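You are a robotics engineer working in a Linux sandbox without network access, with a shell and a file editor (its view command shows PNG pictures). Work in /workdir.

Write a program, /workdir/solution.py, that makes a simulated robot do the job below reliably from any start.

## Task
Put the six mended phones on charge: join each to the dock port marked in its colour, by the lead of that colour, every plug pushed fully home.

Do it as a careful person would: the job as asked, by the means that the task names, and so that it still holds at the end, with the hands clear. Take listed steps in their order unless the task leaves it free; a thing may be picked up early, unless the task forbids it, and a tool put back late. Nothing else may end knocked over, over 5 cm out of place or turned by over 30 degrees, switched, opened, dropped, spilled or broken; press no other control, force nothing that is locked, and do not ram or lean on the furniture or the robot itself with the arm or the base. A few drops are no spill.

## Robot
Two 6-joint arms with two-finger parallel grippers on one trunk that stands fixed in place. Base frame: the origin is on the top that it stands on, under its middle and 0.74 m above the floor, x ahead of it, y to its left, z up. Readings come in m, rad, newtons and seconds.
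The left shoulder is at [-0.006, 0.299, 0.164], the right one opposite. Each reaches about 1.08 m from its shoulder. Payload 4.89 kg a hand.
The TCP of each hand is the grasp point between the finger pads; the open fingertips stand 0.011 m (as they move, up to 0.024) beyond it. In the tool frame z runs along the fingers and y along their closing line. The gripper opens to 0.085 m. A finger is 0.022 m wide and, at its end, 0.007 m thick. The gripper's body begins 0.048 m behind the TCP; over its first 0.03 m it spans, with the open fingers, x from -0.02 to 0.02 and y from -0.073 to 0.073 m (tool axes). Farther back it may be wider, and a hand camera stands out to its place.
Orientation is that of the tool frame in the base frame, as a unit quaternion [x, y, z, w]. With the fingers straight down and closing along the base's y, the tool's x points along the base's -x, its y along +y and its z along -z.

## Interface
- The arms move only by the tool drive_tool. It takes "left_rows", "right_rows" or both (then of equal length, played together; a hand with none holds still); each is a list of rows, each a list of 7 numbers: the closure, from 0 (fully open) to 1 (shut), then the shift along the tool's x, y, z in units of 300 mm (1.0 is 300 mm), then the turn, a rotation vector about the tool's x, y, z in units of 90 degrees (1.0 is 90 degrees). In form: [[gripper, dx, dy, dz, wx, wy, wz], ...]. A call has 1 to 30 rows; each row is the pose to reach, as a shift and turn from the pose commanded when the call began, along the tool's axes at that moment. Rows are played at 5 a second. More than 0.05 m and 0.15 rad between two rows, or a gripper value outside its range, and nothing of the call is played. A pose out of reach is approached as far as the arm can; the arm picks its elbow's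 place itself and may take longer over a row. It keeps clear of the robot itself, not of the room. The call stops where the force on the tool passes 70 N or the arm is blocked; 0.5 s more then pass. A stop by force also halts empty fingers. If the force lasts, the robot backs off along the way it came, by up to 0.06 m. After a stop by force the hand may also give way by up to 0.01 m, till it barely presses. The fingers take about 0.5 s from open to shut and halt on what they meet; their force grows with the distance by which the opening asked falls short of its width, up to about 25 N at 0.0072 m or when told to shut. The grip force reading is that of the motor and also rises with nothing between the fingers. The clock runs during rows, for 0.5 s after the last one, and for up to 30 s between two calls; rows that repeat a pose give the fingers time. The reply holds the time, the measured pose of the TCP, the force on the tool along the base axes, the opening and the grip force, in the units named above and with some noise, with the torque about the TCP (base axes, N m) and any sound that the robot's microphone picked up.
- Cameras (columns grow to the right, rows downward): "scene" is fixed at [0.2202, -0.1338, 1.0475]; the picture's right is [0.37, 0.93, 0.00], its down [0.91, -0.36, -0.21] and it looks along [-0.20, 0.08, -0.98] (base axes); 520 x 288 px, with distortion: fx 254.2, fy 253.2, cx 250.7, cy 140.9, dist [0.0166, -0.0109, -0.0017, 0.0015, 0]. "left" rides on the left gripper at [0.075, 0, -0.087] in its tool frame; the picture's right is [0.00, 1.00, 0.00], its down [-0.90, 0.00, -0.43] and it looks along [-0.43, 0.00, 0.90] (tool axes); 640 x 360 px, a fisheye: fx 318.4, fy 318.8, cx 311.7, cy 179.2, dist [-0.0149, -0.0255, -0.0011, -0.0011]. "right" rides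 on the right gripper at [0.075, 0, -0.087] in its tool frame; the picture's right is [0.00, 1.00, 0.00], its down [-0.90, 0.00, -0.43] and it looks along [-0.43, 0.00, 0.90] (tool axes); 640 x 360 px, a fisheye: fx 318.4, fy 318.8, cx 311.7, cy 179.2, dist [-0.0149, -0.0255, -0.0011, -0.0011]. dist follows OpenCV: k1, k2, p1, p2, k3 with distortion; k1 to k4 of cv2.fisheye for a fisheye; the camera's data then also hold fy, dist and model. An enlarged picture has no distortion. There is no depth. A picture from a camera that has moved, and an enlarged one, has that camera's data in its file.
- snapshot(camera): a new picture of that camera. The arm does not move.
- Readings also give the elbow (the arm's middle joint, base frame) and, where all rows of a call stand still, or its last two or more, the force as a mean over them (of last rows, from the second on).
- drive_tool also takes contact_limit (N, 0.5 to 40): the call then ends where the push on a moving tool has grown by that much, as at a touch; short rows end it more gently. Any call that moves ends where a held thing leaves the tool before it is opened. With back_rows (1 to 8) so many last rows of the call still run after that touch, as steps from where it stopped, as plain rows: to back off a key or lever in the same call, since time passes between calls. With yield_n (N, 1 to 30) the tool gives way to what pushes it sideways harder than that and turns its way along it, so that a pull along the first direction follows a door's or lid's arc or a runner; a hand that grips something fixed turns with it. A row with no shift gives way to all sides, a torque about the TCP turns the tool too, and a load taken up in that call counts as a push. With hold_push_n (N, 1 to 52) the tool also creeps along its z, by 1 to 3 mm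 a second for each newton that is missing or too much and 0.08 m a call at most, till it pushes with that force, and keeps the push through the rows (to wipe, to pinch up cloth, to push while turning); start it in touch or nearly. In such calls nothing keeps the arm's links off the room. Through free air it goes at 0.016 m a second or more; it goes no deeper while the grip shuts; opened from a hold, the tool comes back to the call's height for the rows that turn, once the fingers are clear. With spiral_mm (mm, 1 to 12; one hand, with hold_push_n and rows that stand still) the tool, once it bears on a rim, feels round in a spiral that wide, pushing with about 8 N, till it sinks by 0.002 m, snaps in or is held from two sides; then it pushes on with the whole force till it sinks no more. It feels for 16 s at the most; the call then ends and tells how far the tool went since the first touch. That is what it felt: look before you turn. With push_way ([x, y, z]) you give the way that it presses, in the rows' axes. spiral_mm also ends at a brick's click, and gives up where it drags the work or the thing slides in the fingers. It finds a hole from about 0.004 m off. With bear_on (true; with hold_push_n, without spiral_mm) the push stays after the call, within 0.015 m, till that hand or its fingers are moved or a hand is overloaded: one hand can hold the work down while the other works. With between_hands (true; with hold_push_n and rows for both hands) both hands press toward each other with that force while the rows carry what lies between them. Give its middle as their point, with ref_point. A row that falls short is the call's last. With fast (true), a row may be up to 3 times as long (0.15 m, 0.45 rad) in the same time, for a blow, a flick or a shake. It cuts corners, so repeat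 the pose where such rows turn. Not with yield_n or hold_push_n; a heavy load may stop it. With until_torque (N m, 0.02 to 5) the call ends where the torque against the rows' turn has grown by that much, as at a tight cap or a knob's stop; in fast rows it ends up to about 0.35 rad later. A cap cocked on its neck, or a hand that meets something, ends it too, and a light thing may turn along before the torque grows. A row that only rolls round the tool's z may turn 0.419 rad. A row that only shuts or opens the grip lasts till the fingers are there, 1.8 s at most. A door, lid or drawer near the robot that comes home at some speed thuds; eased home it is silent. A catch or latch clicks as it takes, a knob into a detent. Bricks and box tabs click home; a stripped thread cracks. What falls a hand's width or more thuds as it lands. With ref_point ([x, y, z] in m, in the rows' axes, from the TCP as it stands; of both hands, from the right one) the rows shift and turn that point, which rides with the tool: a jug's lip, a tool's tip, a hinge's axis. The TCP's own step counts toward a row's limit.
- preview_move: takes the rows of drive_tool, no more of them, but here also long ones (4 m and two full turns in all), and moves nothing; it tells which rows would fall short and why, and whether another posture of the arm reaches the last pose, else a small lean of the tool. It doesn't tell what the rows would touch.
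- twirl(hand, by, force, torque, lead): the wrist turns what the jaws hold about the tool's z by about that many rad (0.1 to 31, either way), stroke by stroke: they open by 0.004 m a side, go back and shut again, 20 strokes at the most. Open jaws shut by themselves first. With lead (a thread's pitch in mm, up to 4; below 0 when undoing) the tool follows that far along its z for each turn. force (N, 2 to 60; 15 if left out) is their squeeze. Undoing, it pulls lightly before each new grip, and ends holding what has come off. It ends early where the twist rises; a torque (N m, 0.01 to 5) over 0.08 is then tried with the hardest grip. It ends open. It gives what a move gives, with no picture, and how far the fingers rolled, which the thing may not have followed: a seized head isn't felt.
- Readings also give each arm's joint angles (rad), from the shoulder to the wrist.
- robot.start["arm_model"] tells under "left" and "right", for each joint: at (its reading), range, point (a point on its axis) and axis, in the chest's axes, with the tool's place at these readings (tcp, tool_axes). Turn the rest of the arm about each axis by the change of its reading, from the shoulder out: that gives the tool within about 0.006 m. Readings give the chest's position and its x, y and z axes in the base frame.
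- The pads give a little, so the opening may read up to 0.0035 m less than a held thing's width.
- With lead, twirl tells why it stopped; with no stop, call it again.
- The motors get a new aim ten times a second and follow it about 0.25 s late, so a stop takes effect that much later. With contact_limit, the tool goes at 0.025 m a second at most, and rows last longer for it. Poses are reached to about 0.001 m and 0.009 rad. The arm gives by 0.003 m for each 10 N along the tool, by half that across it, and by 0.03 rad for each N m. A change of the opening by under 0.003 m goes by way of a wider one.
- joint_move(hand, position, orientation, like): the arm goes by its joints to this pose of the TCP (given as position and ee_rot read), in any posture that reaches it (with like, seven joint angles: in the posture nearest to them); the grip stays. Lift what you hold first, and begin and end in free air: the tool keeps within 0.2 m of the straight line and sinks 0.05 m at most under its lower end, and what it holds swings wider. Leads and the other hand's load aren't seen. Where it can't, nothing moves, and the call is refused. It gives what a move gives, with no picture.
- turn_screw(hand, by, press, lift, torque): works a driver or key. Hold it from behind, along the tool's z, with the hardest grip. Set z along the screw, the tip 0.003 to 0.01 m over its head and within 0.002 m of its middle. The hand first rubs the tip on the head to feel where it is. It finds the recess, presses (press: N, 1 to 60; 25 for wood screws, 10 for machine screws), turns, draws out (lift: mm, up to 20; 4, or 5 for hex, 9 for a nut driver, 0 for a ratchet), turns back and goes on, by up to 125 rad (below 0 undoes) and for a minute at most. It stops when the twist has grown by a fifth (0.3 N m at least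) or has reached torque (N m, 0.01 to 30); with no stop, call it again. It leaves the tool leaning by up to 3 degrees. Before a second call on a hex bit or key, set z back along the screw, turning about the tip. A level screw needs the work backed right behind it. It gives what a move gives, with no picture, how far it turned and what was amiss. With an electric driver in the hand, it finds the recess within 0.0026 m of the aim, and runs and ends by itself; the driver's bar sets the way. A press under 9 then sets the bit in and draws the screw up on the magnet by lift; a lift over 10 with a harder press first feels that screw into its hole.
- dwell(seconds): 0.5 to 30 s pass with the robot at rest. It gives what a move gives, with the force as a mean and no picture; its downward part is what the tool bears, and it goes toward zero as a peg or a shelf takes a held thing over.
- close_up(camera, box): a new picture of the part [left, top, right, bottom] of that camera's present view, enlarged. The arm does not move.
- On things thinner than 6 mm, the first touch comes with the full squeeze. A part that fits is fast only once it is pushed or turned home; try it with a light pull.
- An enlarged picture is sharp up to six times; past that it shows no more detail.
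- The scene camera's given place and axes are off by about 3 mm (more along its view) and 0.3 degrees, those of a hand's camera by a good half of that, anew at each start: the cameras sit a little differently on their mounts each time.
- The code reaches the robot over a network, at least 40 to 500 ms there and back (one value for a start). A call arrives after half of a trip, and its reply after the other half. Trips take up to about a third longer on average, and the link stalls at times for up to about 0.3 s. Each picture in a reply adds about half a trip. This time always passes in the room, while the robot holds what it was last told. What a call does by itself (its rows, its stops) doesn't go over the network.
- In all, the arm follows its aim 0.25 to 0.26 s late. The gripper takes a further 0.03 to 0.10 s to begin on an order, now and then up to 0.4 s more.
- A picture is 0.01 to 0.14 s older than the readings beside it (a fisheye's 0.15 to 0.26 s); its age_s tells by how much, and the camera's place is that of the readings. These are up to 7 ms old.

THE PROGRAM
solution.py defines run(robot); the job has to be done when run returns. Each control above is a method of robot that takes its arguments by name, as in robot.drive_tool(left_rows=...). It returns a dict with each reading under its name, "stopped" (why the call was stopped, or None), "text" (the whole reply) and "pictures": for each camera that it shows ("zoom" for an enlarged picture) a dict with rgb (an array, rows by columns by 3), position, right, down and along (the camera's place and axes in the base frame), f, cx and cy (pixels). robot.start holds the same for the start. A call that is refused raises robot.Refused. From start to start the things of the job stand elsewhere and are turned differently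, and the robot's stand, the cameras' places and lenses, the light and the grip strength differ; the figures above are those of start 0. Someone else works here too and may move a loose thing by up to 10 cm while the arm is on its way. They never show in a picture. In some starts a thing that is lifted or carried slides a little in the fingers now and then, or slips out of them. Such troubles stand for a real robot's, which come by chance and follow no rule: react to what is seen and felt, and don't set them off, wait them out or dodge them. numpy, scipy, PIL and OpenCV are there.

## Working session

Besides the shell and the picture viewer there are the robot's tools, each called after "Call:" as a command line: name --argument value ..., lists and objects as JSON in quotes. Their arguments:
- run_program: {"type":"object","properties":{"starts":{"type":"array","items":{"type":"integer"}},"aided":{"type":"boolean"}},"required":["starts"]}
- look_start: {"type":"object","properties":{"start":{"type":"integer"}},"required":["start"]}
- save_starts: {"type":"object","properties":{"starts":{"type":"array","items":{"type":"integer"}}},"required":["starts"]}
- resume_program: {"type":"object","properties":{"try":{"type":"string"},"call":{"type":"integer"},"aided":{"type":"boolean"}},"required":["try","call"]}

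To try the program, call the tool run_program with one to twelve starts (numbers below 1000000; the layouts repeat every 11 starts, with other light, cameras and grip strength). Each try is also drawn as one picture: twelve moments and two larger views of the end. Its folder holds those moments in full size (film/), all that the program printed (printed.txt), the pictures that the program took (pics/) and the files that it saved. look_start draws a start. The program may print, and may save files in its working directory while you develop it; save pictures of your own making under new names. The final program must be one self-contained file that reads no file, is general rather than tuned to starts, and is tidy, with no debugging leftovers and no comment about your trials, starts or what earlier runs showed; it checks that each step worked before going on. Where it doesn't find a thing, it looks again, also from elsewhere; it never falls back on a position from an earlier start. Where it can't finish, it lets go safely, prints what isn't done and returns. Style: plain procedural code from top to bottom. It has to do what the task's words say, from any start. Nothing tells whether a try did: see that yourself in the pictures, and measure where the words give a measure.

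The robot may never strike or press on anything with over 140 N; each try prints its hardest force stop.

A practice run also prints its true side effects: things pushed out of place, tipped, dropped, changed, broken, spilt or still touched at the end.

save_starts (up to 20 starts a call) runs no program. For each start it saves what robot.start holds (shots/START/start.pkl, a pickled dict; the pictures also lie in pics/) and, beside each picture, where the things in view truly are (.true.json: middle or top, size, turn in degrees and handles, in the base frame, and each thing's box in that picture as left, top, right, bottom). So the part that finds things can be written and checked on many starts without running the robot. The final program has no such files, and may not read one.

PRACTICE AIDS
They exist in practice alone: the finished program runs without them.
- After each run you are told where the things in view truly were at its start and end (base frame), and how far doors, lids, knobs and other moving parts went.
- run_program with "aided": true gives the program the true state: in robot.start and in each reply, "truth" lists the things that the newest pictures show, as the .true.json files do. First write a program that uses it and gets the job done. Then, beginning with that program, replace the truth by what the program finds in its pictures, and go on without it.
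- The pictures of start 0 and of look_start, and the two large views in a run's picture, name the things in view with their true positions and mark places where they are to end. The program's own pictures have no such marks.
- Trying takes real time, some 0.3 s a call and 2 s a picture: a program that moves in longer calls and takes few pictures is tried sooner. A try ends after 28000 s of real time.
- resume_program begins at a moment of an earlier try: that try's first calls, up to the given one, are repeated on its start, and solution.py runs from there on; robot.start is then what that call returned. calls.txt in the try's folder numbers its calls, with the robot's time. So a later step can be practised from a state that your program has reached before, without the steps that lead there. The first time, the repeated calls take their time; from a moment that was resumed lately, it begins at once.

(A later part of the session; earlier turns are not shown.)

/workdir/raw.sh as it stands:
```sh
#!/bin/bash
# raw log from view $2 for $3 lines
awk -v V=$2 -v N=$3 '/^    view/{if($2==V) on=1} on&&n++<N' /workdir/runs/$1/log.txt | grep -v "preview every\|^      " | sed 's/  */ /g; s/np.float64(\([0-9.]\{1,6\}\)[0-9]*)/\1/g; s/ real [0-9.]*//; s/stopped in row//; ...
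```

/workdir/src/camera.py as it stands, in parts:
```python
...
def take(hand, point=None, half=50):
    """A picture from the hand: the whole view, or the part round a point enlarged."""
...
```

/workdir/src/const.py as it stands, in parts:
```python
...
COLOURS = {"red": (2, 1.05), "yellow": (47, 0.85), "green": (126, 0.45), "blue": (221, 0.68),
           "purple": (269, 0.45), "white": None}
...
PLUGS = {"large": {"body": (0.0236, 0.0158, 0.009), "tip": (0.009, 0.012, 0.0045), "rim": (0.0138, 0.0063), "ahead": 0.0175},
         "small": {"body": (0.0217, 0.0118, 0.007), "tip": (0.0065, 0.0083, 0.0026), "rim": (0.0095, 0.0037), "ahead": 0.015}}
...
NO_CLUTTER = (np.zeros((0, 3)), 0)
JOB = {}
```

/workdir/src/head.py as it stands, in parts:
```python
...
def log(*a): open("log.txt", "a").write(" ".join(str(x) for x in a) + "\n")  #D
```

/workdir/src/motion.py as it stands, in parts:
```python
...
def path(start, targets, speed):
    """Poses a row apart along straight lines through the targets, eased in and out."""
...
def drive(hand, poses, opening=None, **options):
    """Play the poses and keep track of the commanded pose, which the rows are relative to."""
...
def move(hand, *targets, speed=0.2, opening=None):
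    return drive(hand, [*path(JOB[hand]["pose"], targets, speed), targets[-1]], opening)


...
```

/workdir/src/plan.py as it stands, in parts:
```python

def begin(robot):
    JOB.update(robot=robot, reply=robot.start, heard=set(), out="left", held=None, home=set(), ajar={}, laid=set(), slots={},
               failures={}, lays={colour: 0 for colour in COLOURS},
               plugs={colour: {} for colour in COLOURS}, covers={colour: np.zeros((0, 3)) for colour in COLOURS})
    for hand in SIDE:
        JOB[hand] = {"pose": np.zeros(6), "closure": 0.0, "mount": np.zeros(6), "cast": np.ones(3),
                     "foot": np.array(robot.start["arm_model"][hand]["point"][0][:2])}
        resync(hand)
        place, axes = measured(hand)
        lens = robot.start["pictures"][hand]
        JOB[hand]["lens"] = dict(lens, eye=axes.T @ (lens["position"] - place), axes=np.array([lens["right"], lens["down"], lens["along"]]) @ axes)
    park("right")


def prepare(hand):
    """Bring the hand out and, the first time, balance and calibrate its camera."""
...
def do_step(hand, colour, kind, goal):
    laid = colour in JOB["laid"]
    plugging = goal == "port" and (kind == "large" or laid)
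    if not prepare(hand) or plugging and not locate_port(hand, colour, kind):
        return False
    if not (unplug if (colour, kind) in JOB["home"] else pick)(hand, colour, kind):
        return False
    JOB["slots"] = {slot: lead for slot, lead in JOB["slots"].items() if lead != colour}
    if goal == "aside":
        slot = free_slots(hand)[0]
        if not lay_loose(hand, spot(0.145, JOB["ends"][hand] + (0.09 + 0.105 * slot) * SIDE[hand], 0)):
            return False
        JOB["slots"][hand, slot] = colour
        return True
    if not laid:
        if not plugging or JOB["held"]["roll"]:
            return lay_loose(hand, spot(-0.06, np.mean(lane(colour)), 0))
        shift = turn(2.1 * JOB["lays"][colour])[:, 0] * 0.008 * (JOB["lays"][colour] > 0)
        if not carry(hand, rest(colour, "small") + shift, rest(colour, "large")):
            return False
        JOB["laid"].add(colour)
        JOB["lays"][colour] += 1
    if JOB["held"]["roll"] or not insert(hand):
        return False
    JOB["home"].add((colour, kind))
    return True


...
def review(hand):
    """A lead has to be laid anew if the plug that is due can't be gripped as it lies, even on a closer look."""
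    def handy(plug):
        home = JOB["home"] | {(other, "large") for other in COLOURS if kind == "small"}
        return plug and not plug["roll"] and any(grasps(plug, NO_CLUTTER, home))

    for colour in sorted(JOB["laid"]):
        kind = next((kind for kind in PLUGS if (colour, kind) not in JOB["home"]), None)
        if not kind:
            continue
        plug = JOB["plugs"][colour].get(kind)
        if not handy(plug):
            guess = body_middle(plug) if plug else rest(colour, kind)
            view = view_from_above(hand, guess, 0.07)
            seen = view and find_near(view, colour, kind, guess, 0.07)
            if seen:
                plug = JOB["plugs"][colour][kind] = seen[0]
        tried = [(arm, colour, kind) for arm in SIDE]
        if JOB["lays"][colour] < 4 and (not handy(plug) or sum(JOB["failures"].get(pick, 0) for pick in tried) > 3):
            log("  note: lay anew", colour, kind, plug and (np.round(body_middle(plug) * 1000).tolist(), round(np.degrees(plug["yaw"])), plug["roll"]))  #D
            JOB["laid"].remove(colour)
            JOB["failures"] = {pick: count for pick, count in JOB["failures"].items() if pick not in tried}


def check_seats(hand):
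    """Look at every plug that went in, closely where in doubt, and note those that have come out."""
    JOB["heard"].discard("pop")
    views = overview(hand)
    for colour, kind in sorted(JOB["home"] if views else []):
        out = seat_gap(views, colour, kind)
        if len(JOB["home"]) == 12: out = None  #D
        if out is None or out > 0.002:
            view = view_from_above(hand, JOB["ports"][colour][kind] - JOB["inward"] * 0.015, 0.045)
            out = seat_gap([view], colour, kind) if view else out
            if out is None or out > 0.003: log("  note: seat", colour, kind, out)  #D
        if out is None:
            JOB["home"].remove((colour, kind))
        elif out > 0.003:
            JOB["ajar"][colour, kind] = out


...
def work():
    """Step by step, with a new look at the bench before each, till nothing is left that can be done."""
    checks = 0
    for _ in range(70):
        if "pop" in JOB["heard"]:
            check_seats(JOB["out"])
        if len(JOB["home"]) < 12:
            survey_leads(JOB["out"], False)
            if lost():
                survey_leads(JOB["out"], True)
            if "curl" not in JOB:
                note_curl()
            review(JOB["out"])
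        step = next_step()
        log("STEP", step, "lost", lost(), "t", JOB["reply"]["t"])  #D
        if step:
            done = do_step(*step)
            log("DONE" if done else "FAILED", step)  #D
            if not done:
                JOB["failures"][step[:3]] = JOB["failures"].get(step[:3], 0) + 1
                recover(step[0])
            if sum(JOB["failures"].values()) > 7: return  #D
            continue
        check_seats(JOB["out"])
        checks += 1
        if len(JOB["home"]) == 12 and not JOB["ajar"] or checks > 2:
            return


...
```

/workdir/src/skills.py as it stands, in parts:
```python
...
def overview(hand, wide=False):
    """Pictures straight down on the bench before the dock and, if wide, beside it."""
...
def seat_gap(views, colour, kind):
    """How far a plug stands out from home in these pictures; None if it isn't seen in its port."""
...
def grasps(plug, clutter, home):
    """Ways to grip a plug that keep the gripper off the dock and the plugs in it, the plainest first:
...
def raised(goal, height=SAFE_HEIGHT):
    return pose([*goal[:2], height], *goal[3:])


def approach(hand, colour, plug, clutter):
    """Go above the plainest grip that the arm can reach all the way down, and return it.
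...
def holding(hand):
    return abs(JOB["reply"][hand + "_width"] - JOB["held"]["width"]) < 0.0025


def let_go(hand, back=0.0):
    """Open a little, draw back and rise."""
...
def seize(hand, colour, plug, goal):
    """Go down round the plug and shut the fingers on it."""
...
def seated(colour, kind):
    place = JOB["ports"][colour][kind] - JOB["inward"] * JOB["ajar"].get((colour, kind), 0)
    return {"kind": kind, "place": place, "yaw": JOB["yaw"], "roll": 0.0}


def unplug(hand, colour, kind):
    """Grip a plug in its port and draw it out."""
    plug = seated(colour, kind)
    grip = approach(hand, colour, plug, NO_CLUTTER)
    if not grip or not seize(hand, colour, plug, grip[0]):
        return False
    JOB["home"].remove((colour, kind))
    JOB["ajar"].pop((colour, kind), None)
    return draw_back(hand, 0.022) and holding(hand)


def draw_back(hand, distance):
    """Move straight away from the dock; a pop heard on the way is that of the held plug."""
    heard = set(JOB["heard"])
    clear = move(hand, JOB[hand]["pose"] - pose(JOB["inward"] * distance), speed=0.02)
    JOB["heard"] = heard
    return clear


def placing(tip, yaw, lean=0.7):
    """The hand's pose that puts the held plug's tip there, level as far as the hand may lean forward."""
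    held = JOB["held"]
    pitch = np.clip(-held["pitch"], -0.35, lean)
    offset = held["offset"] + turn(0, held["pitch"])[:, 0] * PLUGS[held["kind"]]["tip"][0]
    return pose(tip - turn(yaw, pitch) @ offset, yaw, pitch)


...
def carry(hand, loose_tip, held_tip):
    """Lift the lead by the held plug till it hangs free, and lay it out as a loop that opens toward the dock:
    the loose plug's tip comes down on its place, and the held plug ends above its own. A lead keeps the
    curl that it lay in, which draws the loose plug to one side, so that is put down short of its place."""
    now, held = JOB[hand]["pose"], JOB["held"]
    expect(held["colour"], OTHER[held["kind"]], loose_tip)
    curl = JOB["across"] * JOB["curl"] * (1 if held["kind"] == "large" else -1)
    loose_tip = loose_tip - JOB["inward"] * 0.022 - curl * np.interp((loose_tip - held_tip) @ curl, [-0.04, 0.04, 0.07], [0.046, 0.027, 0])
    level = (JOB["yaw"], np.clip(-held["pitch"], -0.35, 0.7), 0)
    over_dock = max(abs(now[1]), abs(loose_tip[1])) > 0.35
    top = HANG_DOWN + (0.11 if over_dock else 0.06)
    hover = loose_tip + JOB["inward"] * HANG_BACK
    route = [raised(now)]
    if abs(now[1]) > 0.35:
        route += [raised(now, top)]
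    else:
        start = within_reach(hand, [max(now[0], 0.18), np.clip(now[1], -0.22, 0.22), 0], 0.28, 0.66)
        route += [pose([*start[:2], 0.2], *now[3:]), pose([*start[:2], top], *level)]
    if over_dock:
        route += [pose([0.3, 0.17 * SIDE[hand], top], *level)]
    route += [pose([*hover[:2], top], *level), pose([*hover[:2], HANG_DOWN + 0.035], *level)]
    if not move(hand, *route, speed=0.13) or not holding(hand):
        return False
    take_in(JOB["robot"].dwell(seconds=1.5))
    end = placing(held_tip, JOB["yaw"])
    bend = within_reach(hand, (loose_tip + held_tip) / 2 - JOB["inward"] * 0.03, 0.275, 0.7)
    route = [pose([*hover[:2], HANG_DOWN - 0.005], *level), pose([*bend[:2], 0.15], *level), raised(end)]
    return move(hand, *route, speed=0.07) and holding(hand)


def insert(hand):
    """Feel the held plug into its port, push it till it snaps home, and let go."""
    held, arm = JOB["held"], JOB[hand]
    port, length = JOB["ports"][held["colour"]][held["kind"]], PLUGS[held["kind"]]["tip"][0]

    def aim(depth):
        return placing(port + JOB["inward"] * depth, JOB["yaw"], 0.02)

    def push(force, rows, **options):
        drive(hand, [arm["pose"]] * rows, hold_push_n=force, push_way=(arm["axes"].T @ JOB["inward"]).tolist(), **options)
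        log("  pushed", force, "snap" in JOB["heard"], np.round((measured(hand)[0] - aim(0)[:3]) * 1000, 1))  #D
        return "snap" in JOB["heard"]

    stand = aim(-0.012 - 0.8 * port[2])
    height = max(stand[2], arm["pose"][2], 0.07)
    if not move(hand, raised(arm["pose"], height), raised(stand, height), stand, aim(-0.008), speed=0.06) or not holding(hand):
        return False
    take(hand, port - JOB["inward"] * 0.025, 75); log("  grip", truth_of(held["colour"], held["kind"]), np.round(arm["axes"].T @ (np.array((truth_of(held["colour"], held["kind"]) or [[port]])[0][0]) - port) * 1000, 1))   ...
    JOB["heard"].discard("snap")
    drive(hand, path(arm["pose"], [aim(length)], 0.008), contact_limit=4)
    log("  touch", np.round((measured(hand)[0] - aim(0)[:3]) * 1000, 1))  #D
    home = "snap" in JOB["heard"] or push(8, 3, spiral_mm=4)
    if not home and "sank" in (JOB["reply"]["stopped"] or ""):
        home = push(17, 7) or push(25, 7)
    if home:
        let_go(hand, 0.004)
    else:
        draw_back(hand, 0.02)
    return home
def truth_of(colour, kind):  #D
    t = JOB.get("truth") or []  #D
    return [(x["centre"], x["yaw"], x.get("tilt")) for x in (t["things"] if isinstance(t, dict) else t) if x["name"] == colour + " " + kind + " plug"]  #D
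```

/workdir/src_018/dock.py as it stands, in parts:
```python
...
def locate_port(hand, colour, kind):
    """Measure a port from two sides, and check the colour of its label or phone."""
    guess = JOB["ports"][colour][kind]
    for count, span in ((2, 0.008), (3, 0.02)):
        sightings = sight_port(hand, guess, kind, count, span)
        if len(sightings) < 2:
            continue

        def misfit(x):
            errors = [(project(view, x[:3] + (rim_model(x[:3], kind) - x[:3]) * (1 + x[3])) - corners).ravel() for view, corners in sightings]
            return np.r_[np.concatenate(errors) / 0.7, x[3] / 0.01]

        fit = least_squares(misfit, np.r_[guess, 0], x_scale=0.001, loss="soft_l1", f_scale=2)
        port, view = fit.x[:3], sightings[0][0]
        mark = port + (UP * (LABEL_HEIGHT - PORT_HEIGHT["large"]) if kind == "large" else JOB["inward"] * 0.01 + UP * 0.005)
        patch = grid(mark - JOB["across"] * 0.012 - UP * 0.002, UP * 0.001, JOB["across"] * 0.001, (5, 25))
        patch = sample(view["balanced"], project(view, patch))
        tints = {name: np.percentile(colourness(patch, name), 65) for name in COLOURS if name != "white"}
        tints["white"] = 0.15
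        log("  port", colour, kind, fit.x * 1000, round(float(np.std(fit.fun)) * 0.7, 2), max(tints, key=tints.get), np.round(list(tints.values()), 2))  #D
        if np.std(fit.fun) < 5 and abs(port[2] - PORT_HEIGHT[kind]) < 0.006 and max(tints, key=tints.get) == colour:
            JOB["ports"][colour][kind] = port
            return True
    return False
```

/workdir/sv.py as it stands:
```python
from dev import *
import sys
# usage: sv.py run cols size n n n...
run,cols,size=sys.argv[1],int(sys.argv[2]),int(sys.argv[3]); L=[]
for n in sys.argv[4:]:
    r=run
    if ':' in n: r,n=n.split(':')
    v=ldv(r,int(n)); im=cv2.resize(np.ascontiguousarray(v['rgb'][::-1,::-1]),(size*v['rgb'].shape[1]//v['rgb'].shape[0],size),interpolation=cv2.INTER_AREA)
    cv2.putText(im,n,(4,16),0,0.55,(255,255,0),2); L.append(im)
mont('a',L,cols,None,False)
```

```bash
cd /workdir && ./raw.sh 023_start14 68 22 260; echo; ./raw.sh 023_start15 47 22 300; grep -h "  seat" runs/023*/log.txt | awk '{print $3, $4, $5}' | sort | awk '{k=$1; n[k]++; s[k]+=$2; if($2>mx[k]) mx[k]=$2; if($2<mn[k]) mn[k]=$2; if(!(k in sc)||$3<sc[k]) sc[k]=$3} END{for(k in n) print k,n[k],s[k]/n[k],mn[k],mx[k],sc[k]}'; grep -h "  seat" runs/023_start1[12]/log.txt | tr '\n' ';'
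```

```text
 view 68
 look white small [ 167.3 -121.5 3.5] -70.4 0.0 0.98 (0.0, 0.0218, 0.0) [([0.166, -0.121, 0.004], -160.0, 90)]
 r [ 0.1659 -0.1176 0.118 ] [-45. 0. 0.] err [-0.4 0. 0.2] F [0.6, 0.0, 0.0] w 0.0318 t 630.2 
 r [ 0.1659 -0.1176 0.0371] [-45. 0. 0.] err [ 0. -0.7 0.1] F [-1.1, 0.4, -0.2] w 0.0318 t 634.6 
 r [ 0.1659 -0.1176 0.0241] [-45. 0. 0.] err [-0.1 0.4 0.8] F [0.6, -1.2, 0.0] w 0.0318 t 637.5 
 short 0.8
 r [ 0.1659 -0.1176 0.0241] [-45. 0. 0.] err [0.3 0.3 0.2] F [-0.5, 0.3, 1.2] w 0.0122 t 638.7 
 r [ 0.1659 -0.1176 0.0441] [-45. 0. 0.] err [ 0.3 -0.2 0. ] F [-0.1, -0.8, -0.1] w 0.0122 t 640.5 
 r [ 0.1901 -0.1161 0.0915] [1. 0. 0.] err [-38.4 -1.7 0.2] F [0.7, 0.8, 0.1] w 0.0000 t 643.0  10 (right hand): the held thing left the tool; the commanded pose is now the measured one 
FAILED ('right', 'white', 'small', 'port')
 r [ 0.1517 -0.1178 0.0917] [-27. -0. 0.] err [0.2 0. 0. ] F [0.4, 1.0, -0.3] w 0.0100 t 644.3 
 r [ 0.1519 -0.1178 0.128 ] [-27. -0. 0.] err [-0.2 0.5 -0.4] F [-0.2, -0.1, -0.4] w 0.0100 t 646.1 
 r [ 0.2029 -0.1909 0.3 ] [ 0. 15. 0.] err [-0.8 -0.3 0.3] F [-0.3, -0.4, 0.0] w 0.0852 t 649.1 
 view 69
 r [0.2 0. 0.3] [ 0. 15. 0.] err [ 0.6 0.4 -0.2] F [-0.3, -0.2, 0.0] w 0.0852 t 651.7 
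 view 70

 view 47
 look purple large [172.6 -71.3 4.5] 66.0 0.0 0.82 (0.0, 0.0226, -0.0016) []
 l [ 0.1692 -0.0802 0.118 ] [49. -9. 0.] err [ 0. 0.3 -0.6] F [-0.2, 0.5, 0.0] w 0.0292 t 403.6 
 l [ 0.1692 -0.0802 0.0385] [49. -9. 0.] err [ 0.3 -0.4 0.2] F [0.4, 0.3, -0.8] w 0.0292 t 407.8 
 l [ 0.1692 -0.0802 0.0255] [49. -9. 0.] err [-0.1 -0. -0.1] F [0.0, -0.5, -0.3] w 0.0292 t 410.6 
 short -0.1
 l [ 0.1692 -0.0802 0.0255] [49. -9. 0.] err [-0.1 -0.1 0.3] F [-0.3, 0.0, 0.8] w 0.0158 t 411.8 
 l [ 0.1692 -0.0802 0.0455] [49. -9. 0.] err [-0.1 -0.1 -0.2] F [-1.1, -0.3, 0.1] w 0.0158 t 413.6 
 l [ 0.2243 -0.2245 0.328 ] [-0. -9. 0.] err [ 1.4 -0.3 0.4] F [0.6, 0.4, -0.3] w 0.0158 t 419.2 
 l [ 0.1381 -0.2469 0.118 ] [-0. -9. 0.] err [-0.6 0.2 0. ] F [0.1, 0.4, -0.8] w 0.0158 t 426.1 
 l [ 0.1816 -0.2469 0.0504] [-0. -9. 0.] err [-0. 0. 0.4] F [0.0, -1.0, -0.5] w 0.0158 t 429.4 
 view 48
 grip [] [0. 0. 0.]
 l [ 0.1986 -0.247 0.0504] [-0. -9. 0.] err [-7.3 -0.1 -0.7] F [-0.8, -0.4, 0.0] w 0.0158 t 432.1  10 (left hand): TOUCH
 touch [ 1.7 -0.1 -0.7]
 l [ 0.1913 -0.247 0.0505] [-0. -9. 0.] err [4.3 5.6 0.2] F [0.5, -0.4, 1.1] w 0.0001 t 438.6  3 (left hand): the held thing left the tool [0.0039, 0.0056, 0.0011]']
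 pushed 8 False [6. 5.6 0.3]
 l [ 0.1756 -0.2414 0.0507] [-1. -8. 2.] err [-0.1 -0.5 0.6] F [-0.3, 0.8, 0.0] w 0.0001 t 441.0 
FAILED ('left', 'purple', 'large', 'port')
small 108 0.705556 -2.5 2.7 0.49
large 108 0.436111 -2.3 2.4 0.58
  seat blue large 0.2 0.69;  seat blue large 0.5 0.88;  seat blue small 0.6 0.73;  seat blue small 0.4 0.89;  seat green large -0.4 0.76;  seat green large -0.7 0.89;  seat green small -0.2 0.76;  seat green small -0.7 0.89;  seat purple large 0.5 0.68;  seat purple large 0.2 0.89;  seat purple small 0.5 0.73;  seat purple small 0.5 0.88;  seat red large -0.2 0.63;  seat red large -0.6 0.89;  seat red small 0.8 0.74;  seat red small 1.0 0.89;  seat white large 0.4 0.95;  seat white large 0.1 0.98;  seat white small 1.0 0.97;  seat white small 0.4 0.97;  seat yellow large 1.2 0.63;  seat yellow large 1.1 0.87;  seat yellow small 1.5 0.66;  seat yellow small 1.1 0.89;  seat blue large 0.5 0.7;  seat blue large 0.9 0.88;  seat blue small 1.1 0.6;  seat blue small 1.7 0.61;  seat green large -1.0 0.73;  seat green large -0.2 0.89;  seat green small 0.4 0.75;  seat green small 0.8 0.89;  seat purple large 1.0 0.64;  seat purple large 1.3 0.88;  seat purple small 1.1 0.74;  seat purple small 1.4 0.89;  seat red large -1.0 0.62;  seat red large 0.2 0.87;  seat red small -1.3 0.75;  seat red small -0.7 0.89;  seat white large 1.5 0.93;  seat white large 1.4 0.97;  seat white small 0.4 0.91;  seat white small 1.0 0.95;  seat yellow large 0.8 0.64;  seat yellow large 1.4 0.88;  seat yellow small 1.1 0.67;  seat yellow small 1.3 0.89;
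```

```bash
cd /workdir && python sv.py 023_start14 4 330 68 69 70 89 023_start15:47 023_start15:48 023_start15:73 023_start15:72 && ls runs/023_start14 | grep -v "^v[0-9]"
```

```text
calls.txt
film
film.png
log.txt
pics
printed.txt
solution.py
```

View /workdir/v/a.png

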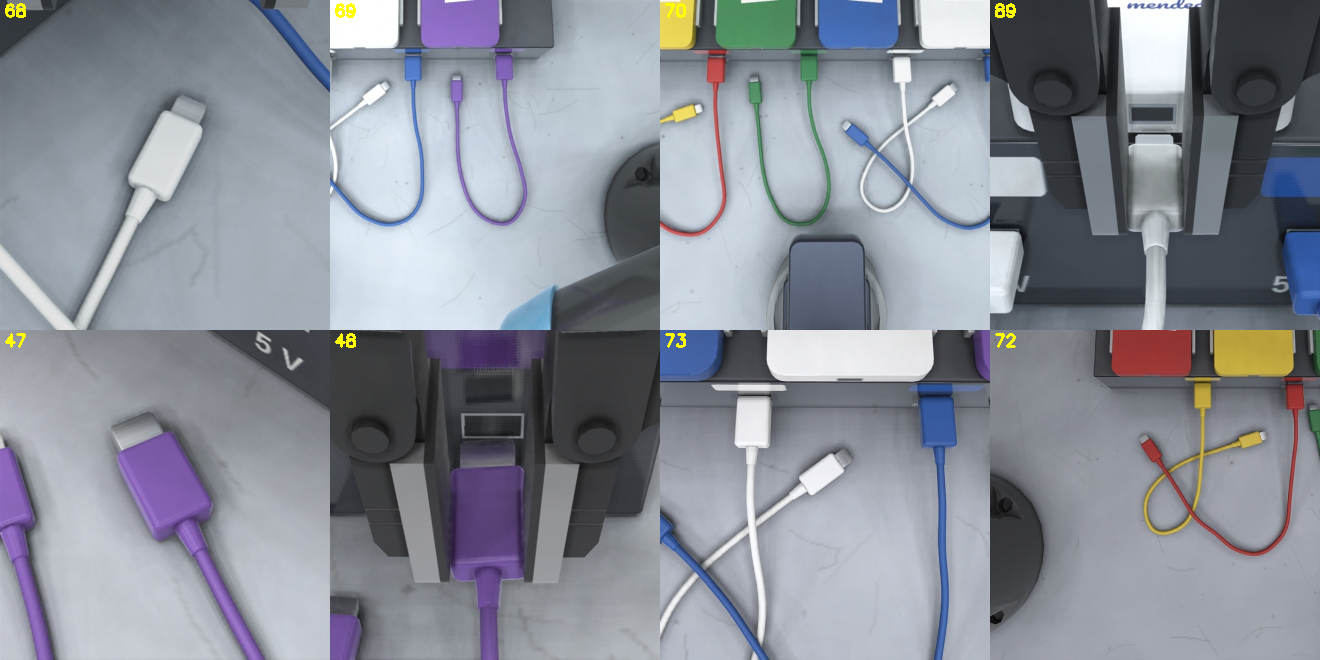

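```bash
cd /workdir && for c in white yellow green blue red purple; do echo $c; python fl.py 023 all | grep " $c small port" | sed 's/.*small port | //; s/| short.*//; s/v[0-9]* //g; s/ s[0-9.]* c/ c/g' | tr '\n' ' '; echo; done; python - <<'E'
import glob,re
# first resting pose after lay
for c in ('white','yellow'):
    out=[]
    for d in sorted(glob.glob('/workdir/runs/023*')):
        done=False
        for l in open(d+'/log.txt'):
            if l.startswith('DONE') and "'%s', 'large', 'port'"%c in l: done=l[7:9]
            elif done and l.startswith('  lead '+c):
                m=re.search(r"\('small', \[(.*?)\], (\S+),",l); out.append((d[-2:],done,m and m[1],m and m[2])); break
    print(c,out)
E
grep -h "^  port" runs/023_start11/log.txt | cut -c1-70
```

```text
white
(161,-125,-79° c0.0)  (167,-121,-71° c0.0)  (155,-129,-77° c0.0)  (167,-122,-70° c0.0)  (184,-119,-52° c0.0)  (167,-122,-72° c0.0)  (161,-125,-74° c0.0)  (138,-276,-33° c0.0)  (156,-123,-81° c0.0)  (175,-114,-63° c0.0)  (163,-128,-73° c0.0)  (161,-126,-74° c0.0)  
yellow
(160,135,-75° c0.0)  (166,142,-72° c0.0)  (168,141,-72° c0.0)  (158,130,-77° c0.0)  (168,144,-71° c0.0)  (167,142,-72° c0.0)  (166,143,-72° c0.0)  (165,140,-74° c0.0)  (164,141,-72° c0.0)  
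green
(191,69,5° c0.0)  (191,68,7° c0.0)  (192,66,4° c0.0)  (188,72,6° c0.0)  (192,64,6° c0.0)  (185,77,9° c0.125)  (191,62,5° c0.0)  (182,69,10° c0.0)  (192,68,5° c0.0)  (192,74,9° c0.007)  
blue
(140,-38,51° c0.0)  (140,-37,49° c0.0)  (141,-36,49° c0.0)  (138,-38,50° c0.0)  (137,-35,50° c0.0)  (140,-33,51° c0.0)  (140,-38,48° c0.0)  (125,-31,56° c0.0)  (142,-42,49° c0.0)  
red
(135,230,50° c0.0)  (137,231,49° c0.0)  (134,226,49° c0.0)  (144,229,49° c0.0)  (143,231,49° c0.0)  (143,233,48° c0.0)  (144,231,47° c0.0)  (139,230,51° c0.0)  (145,230,48° c0.0)  
purple
(187,-203,-0° c0.0)  (182,-197,-7° c0.0)  (187,-203,0° c0.0)  (185,-195,4° c0.0)  (187,-199,-0° c0.0)  (166,-201,9° c0.0)  (180,-187,7° c0.0)  (184,-198,2° c0.030)  (183,-192,8° c0.0)  
white [('11', 'le', '161.0, -126.0', '-79'), ('12', 'le', '165.0, -120.0', '-70'), ('13', 'le', '155.0, -130.0', '-76'), ('14', 'le', '166.0, -123.0', '-69'), ('15', 'ri', '183.0, -104.0', '-54'), ('16', 'le', '165.0, -121.0', '-71'), ('17', 'le', '161.0, -125.0', '-73'), ('18', 'ri', '155.0, -122.0', '-81'), ('19', 'le', '172.0, -115.0', '-63'), ('20', 'le', '162.0, -128.0', '-73'), ('21', 'le', '161.0, -127.0', '-73')]
yellow [('11', 'ri', '160.0, 136.0', '-75'), ('12', 'ri', '165.0, 141.0', '-72'), ('13', 'ri', '170.0, 144.0', '-70'), ('14', 'ri', '164.0, 141.0', '-74'), ('15', 'ri', '165.0, 144.0', '-73'), ('16', 'ri', '158.0, 130.0', '-76'), ('17', 'ri', '166.0, 145.0', '-71'), ('18', 'ri', '165.0, 142.0', '-72'), ('19', 'ri', '165.0, 143.0', '-72'), ('20', 'ri', '164.0, 141.0', '-74'), ('21', 'ri', '164.0, 141.0', '-71')]
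  ports red 0.102 0.75 0.233 0.94
  ports yellow 0.19 0.68 0.146 0.95
  ports green 0.013 0.78 0.058 0.88
  ports blue -0.166 0.64 -0.033 0.85
  ports purple -0.256 0.52 -0.208 0.94
  ports white -0.076 0.78 -0.118 1.17
  ports red 0.104 0.74 0.235 0.94
  ports yellow 0.191 0.69 0.148 0.95
  ports green 0.015 0.77 0.06 0.88
  ports blue -0.162 0.64 -0.03 0.85
  ports purple -0.251 0.54 -0.205 0.94
  ports white -0.073 0.77 -0.116 1.16
  port yellow large [220.0766 193.2177  30.6149   1.2078] 1.06 yellow 
  port red large [219.9134 105.2543  30.7975  -0.8818] 0.19 red [0.94 
  port green large [219.9464  17.2758  30.674   -0.3398] 0.17 green [0
  port purple large [ 219.7534 -248.2615   29.6554    6.229 ] 0.95 pur
  port white large [220.097  -72.2163  29.2458   9.642 ] 0.35 white [0
  port blue large [ 220.0729 -158.6512   30.6708    2.1196] 0.69 blue 
  port green small [219.9463  61.4797  70.1433  -0.4795] 0.71 green [0
  port white small [ 219.757  -114.8132   70.071    -0.8937] 0.58 whit
  port yellow small [219.6693 149.4065  69.9671   0.198 ] 1.62 yellow 
  port purple small [ 219.6478 -204.5246   69.4036    6.4978] 0.88 pur
  port blue small [219.7539 -27.996   69.2486   3.487 ] 0.41 blue [0. 
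  port red small [219.6486 237.4361  70.2547  -1.3813] 0.69 red [0.88 
```

```bash
cd /workdir && cat dev.py st1.py | head -90
```

```text
import glob,os,json
exec(''.join(open('/workdir/src/%s.py'%n).read() for n in ('head','const','motion','camera','dock','skills','plan') if os.path.exists('/workdir/src/%s.py'%n)))
from cam import show,mont
log=print
JOB['across']=np.array([0,1.,0]); JOB['inward']=np.array([1.,0,0]); JOB['yaw']=0.; JOB['face']=np.array([0.2197,0,0])
def things(v):
    t=v.get('truth') or []; t=t['things'] if isinstance(t,dict) else t
    return {x['name']:x for x in t}
def old(s,n,mount=np.zeros(6),cast=np.ones(3)):
    c=pickle.load(open('%s/%s.pkl'%(s,n),'rb')); c['tool']=c['R']; c=mounted(c,mount); c['balanced']=(c['rgb']/cast).astype(np.float32); return c
def ldv(s,n):
    c=pickle.load(open('%s/v%03d.pkl'%(sorted(glob.glob('/workdir/runs/'+s+'*'))[0],n),'rb')); c['rgb']=cv2.imdecode(c['png'],1)[...,::-1].copy(); c['balanced']=(c['rgb']/c['cast']).astype(np.float32); return c
def draw(v,kind,place,axes,im=None):
    im=v['rgb'].copy() if im is None else im
    P,N,part=outline(v,plug_parts(kind),place,axes)
    for p in project(v,place+P@axes.T): cv2.circle(im,tuple(np.round(p).astype(int).tolist()),1,(255,0,255),-1)
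    return im
def cmp(fit,t):
    b,tp=PLUGS[fit['kind']]['body'][0],PLUGS[fit['kind']]['tip'][0]; f=turn(fit['yaw'])
    c=fit['place']+f[:,0]*(tp-b-0.008)/2
    return np.round(f.T@(c-t['centre'])*1000,1)[:2].tolist(),round(float(np.degrees(wrap(fit['yaw']-np.radians(t['yaw']+90))))),round(fit['score'],2),fit['roll']
import sys,glob,re
for d in sorted(glob.glob('/workdir/runs/'+sys.argv[1]+'*')):
    L=open(d+'/log.txt').read().split('\n'); look=None
    for i,l in enumerate(L):
        if l.startswith('  look'): look=re.match(r'  look (\w+) (\w+) \[\s*(\S+)\s+(\S+)\s+\S+\s*\] (\S+) (\S+)',l).groups()
        if l.startswith('  short'):
            a=re.search(r'\] \[\s*(\S+)\s+(\S+)\s+(\S+?)\s*\] err',L[i-1]).groups(); a=[float(x) for x in a]
            tw=a[0]-float(look[4]); w=re.search(r' w (\S+)',L[i+1])[1]
            if abs(tw)>3 or a[1] or a[2] or float(l.split()[1])>3: print(d[-2:],look[0][:3],look[1][0],'%.0f %.0f yaw %.0f'%tuple(map(float,look[2:5])),'tw %.0f p %.0f r %.0f'%(tw,a[1],a[2]),l.strip(),'w',w if float(l.split()[1])<4 else '')
```

```bash
cd /workdir && cp -r src src_023 && python - <<'E'
import re
s=open('src/skills.py').read()
a=s.index('def unplug('); b=s.index('def draw_back(')
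s=s[:a]+'''def grip_seated(hand, colour, kind):
    plug = seated(colour, kind)
    grip = approach(hand, colour, plug, NO_CLUTTER)
    return bool(grip) and seize(hand, colour, plug, grip[0])


def unplug(hand, colour, kind):
    """Grip a plug in its port and draw it out."""
    if not grip_seated(hand, colour, kind):
        return False
    JOB["home"].remove((colour, kind))
    JOB["ajar"].pop((colour, kind), None)
    return draw_back(hand, 0.022) and holding(hand)


def press_home(hand, colour, kind):
    """Grip a plug that stands ajar in its port and push it in."""
    JOB["doubt"] = True
    if not grip_seated(hand, colour, kind):
        return False
    JOB["heard"].discard("snap")
    snapped = push(hand, 18) or push(hand, 25)
    let_go(hand, 0.004)
    return snapped


def push(hand, force, rows=7, **options):
    """Press the held plug toward the dock with that force; whether it has snapped home."""
    arm = JOB[hand]
    if holding(hand):
        drive(hand, [arm["pose"]] * rows, hold_push_n=force, push_way=(arm["axes"].T @ JOB["inward"]).tolist(), **options)
        log("  pushed", force, "snap" in JOB["heard"], np.round((measured(hand)[0] - JOB.get("aim", 0)) * 1000, 1))  #D
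    return "snap" in JOB["heard"]


'''+s[b:]
a=s.index('def insert('); b=s.index('def truth_of(')
s=s[:a]+'''def insert(hand):
    """Feel the held plug into its port, push it till it snaps home, and let go. A plug that went in without
    a snap is left there to be looked at, since drawing it back would drag a phone along."""
    held, arm = JOB["held"], JOB[hand]
    port, length = JOB["ports"][held["colour"]][held["kind"]], PLUGS[held["kind"]]["tip"][0]
    port = port + JOB.get("miss", {}).pop((held["colour"], held["kind"]), 0)  #D

    def aim(depth):
        return placing(port + JOB["inward"] * depth, JOB["yaw"], 0.02)

    def reached():
        return (measured(hand)[0] - aim(0)[:3]) @ JOB["inward"]

    stand = aim(-0.012 - 0.8 * port[2])
    height = max(stand[2], arm["pose"][2], 0.07)
    if not move(hand, raised(arm["pose"], height), raised(stand, height), stand, aim(-0.008), speed=0.06) or not holding(hand):
        return False
    take(hand, port - JOB["inward"] * 0.025, 75); JOB["aim"] = aim(0)[:3]; log("  grip", truth_of(held["colour"], held["kind"]))  #D
    JOB["heard"].discard("snap")
    drive(hand, path(arm["pose"], [aim(length)], 0.008), contact_limit=4)
    log("  touch", np.round((measured(hand)[0] - aim(0)[:3]) * 1000, 1))  #D
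    inside = reached() + 0.002
    if not push(hand, 11):
        if reached() < inside:
            push(hand, 8, 3, spiral_mm=4)
            if held["kind"] == "small" and arm["pose"][2] > stand[2] + 0.003:
                move(hand, raised(arm["pose"], stand[2] + 0.001), speed=0.01)
        if not push(hand, 18) and reached() > inside:
            push(hand, 25)
    if "snap" not in JOB["heard"]:
        if not holding(hand) or reached() < min(inside + 0.001, 0.004):
            draw_back(hand, 0.02)
            return False
        JOB["doubt"] = True
    let_go(hand, 0.004)
    return True
'''+s[b:]
s=s.replace("[0.046, 0.027, 0]","[0.05, 0.027, 0]")
open('src/skills.py','w').write(s)

p=open('src/plan.py').read()
p=p.replace('''    laid = colour in JOB["laid"]
    plugging = goal == "port" and (kind == "large" or laid)
    if not prepare(hand) or plugging and not locate_port(hand, colour, kind):
        return False
    if not (unplug if (colour, kind) in JOB["home"] else pick)(hand, colour, kind):
        return False
''','''    laid, home = colour in JOB["laid"], (colour, kind) in JOB["home"]
    plugging = goal == "port" and (kind == "large" or laid)
    if not prepare(hand):
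        return False
    if home and laid:
        return press_home(hand, colour, kind)
    if plugging and not home and not locate_port(hand, colour, kind) and (colour, kind) not in JOB["measured"]:
        return False
    if not (unplug if home else pick)(hand, colour, kind):
        return False
''')
p=p.replace('''held=None, home=set(), ajar={}, laid=set(), slots={},
               failures={}, lays=''','''held=None, home=set(), ajar={}, doubt=False,
               measured=set(), laid=set(), slots={}, failures={}, lays=''')
p=p.replace('''        if not kind:
            continue
''','''        if not kind or (colour, "small") in JOB["home"]:
            continue
''')
p=p.replace('''    JOB["heard"].discard("pop")
    views = overview(hand)
    for colour, kind in sorted(JOB["home"] if views else []):
        out = seat_gap(views, colour, kind)
        if len(JOB["home"]) == 12: out = None  #D
''','''    JOB["heard"].discard("pop")
    JOB["doubt"] = False
    views = overview(hand)
    for colour, kind in sorted(JOB["home"] if views else []):
        JOB["ajar"].pop((colour, kind), None)
        out = seat_gap(views, colour, kind)
''')
p=p.replace('''        if out is None:
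            JOB["home"].remove''','''        if (colour, kind) in JOB.get("fake", []): JOB["fake"].remove((colour, kind)); JOB["ajar"][colour, kind] = 0.0001  #D
        if out is None:
            JOB["home"].remove''')
p=p.replace('''        if "pop" in JOB["heard"]:
''','''        if JOB["doubt"] or "pop" in JOB["heard"]:
''')
p=p.replace('''        if JOB["lays"][colour] < 4 and''','''        if JOB.get("relay", {}).get(colour, 99) <= len(JOB["home"]): del JOB["relay"][colour]; plug = None  #D
        if JOB["lays"][colour] < 4 and''')
p=p.replace('''    begin(robot)
''','''    begin(robot)
    scenario(robot)  #D
''')
p+='''def scenario(robot):  #D
    n = int(abs(robot.start["left_position"][0]) * 1e4) % 6; log("  note: scenario", n)  #D
    JOB["relay"] = [{"white": 0, "yellow": 6}, {"yellow": 0, "white": 6}, {"green": 6, "blue": 9}, {"purple": 7, "red": 6}, {}, {}][n]  #D
    JOB["fake"] = [[], [], [("green", "small")], [("blue", "large")], [("white", "large"), ("red", "small")], [("red", "large"), ("yellow", "small")]][n]  #D
    if n > 3: JOB["miss"] = {(c, k): np.array([0, *v]) * (1 if n == 4 else -1) * (1 if k == "small" else -1) / 1000 for c, v in zip(COLOURS, [(2.5, 0), (0, 2.2), (6.5, 0), (2, 2), (0, -5.5), (-2, 2)]) for k in PLUGS}  #D
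'''
open('src/plan.py','w').write(p)
d=open('src/dock.py').read()
d=d.replace('''            JOB["ports"][colour][kind] = port
''','''            JOB["ports"][colour][kind] = port
            JOB["measured"].add((colour, kind))
''')
open('src/dock.py','w').write(d)
E
./build.sh; cat > t12.py <<'E'
from dev import *
JOB['ends']={'left':0.306,'right':-0.307}
L=dict(yellow=.192, red=.1045, green=.016, white=-.072, blue=-.160, purple=-.248); S=dict(red=.236, yellow=.147, green=.058, blue=-.03, white=-.116, purple=-.207)
JOB['ports']={c:{'large':np.array([.22,L[c],.03]),'small':np.array([.22,S[c],.07])} for c in L}; JOB['ajar']={}
home=set(product(L,PLUGS))
for c,k in sorted(home):
    print(c,k,[(np.round(np.degrees(g[3:])).tolist(),round(o,3)) for g,o in grasps(seated(c,k),NO_CLUTTER,home-{(c,k)})][:4])
E
python t12.py
```

```text
1234 solution.py
blue large []
blue small [([0.0, 0.0, 0.0], np.float64(0.022)), ([0.0, -9.0, 0.0], np.float64(0.022)), ([0.0, 9.0, 0.0], np.float64(0.022)), ([0.0, -17.0, 0.0], np.float64(0.022))]
green large []
green small [([0.0, 0.0, 0.0], np.float64(0.022)), ([0.0, -9.0, 0.0], np.float64(0.022)), ([0.0, 9.0, 0.0], np.float64(0.022)), ([0.0, -17.0, 0.0], np.float64(0.022))]
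purple large []
purple small [([0.0, 0.0, 0.0], np.float64(0.022)), ([0.0, -9.0, 0.0], np.float64(0.022)), ([0.0, 9.0, 0.0], np.float64(0.022)), ([0.0, -17.0, 0.0], np.float64(0.022))]
red large []
red small [([0.0, 0.0, 0.0], np.float64(0.022)), ([0.0, -9.0, 0.0], np.float64(0.022)), ([0.0, 9.0, 0.0], np.float64(0.022)), ([0.0, -17.0, 0.0], np.float64(0.022))]
white large []
white small [([0.0, 0.0, 0.0], np.float64(0.022)), ([0.0, -9.0, 0.0], np.float64(0.022)), ([0.0, 9.0, 0.0], np.float64(0.022)), ([0.0, -17.0, 0.0], np.float64(0.022))]
yellow large []
yellow small [([0.0, 0.0, 0.0], np.float64(0.022)), ([0.0, -9.0, 0.0], np.float64(0.022)), ([0.0, 9.0, 0.0], np.float64(0.022)), ([0.0, -17.0, 0.0], np.float64(0.022))]
```

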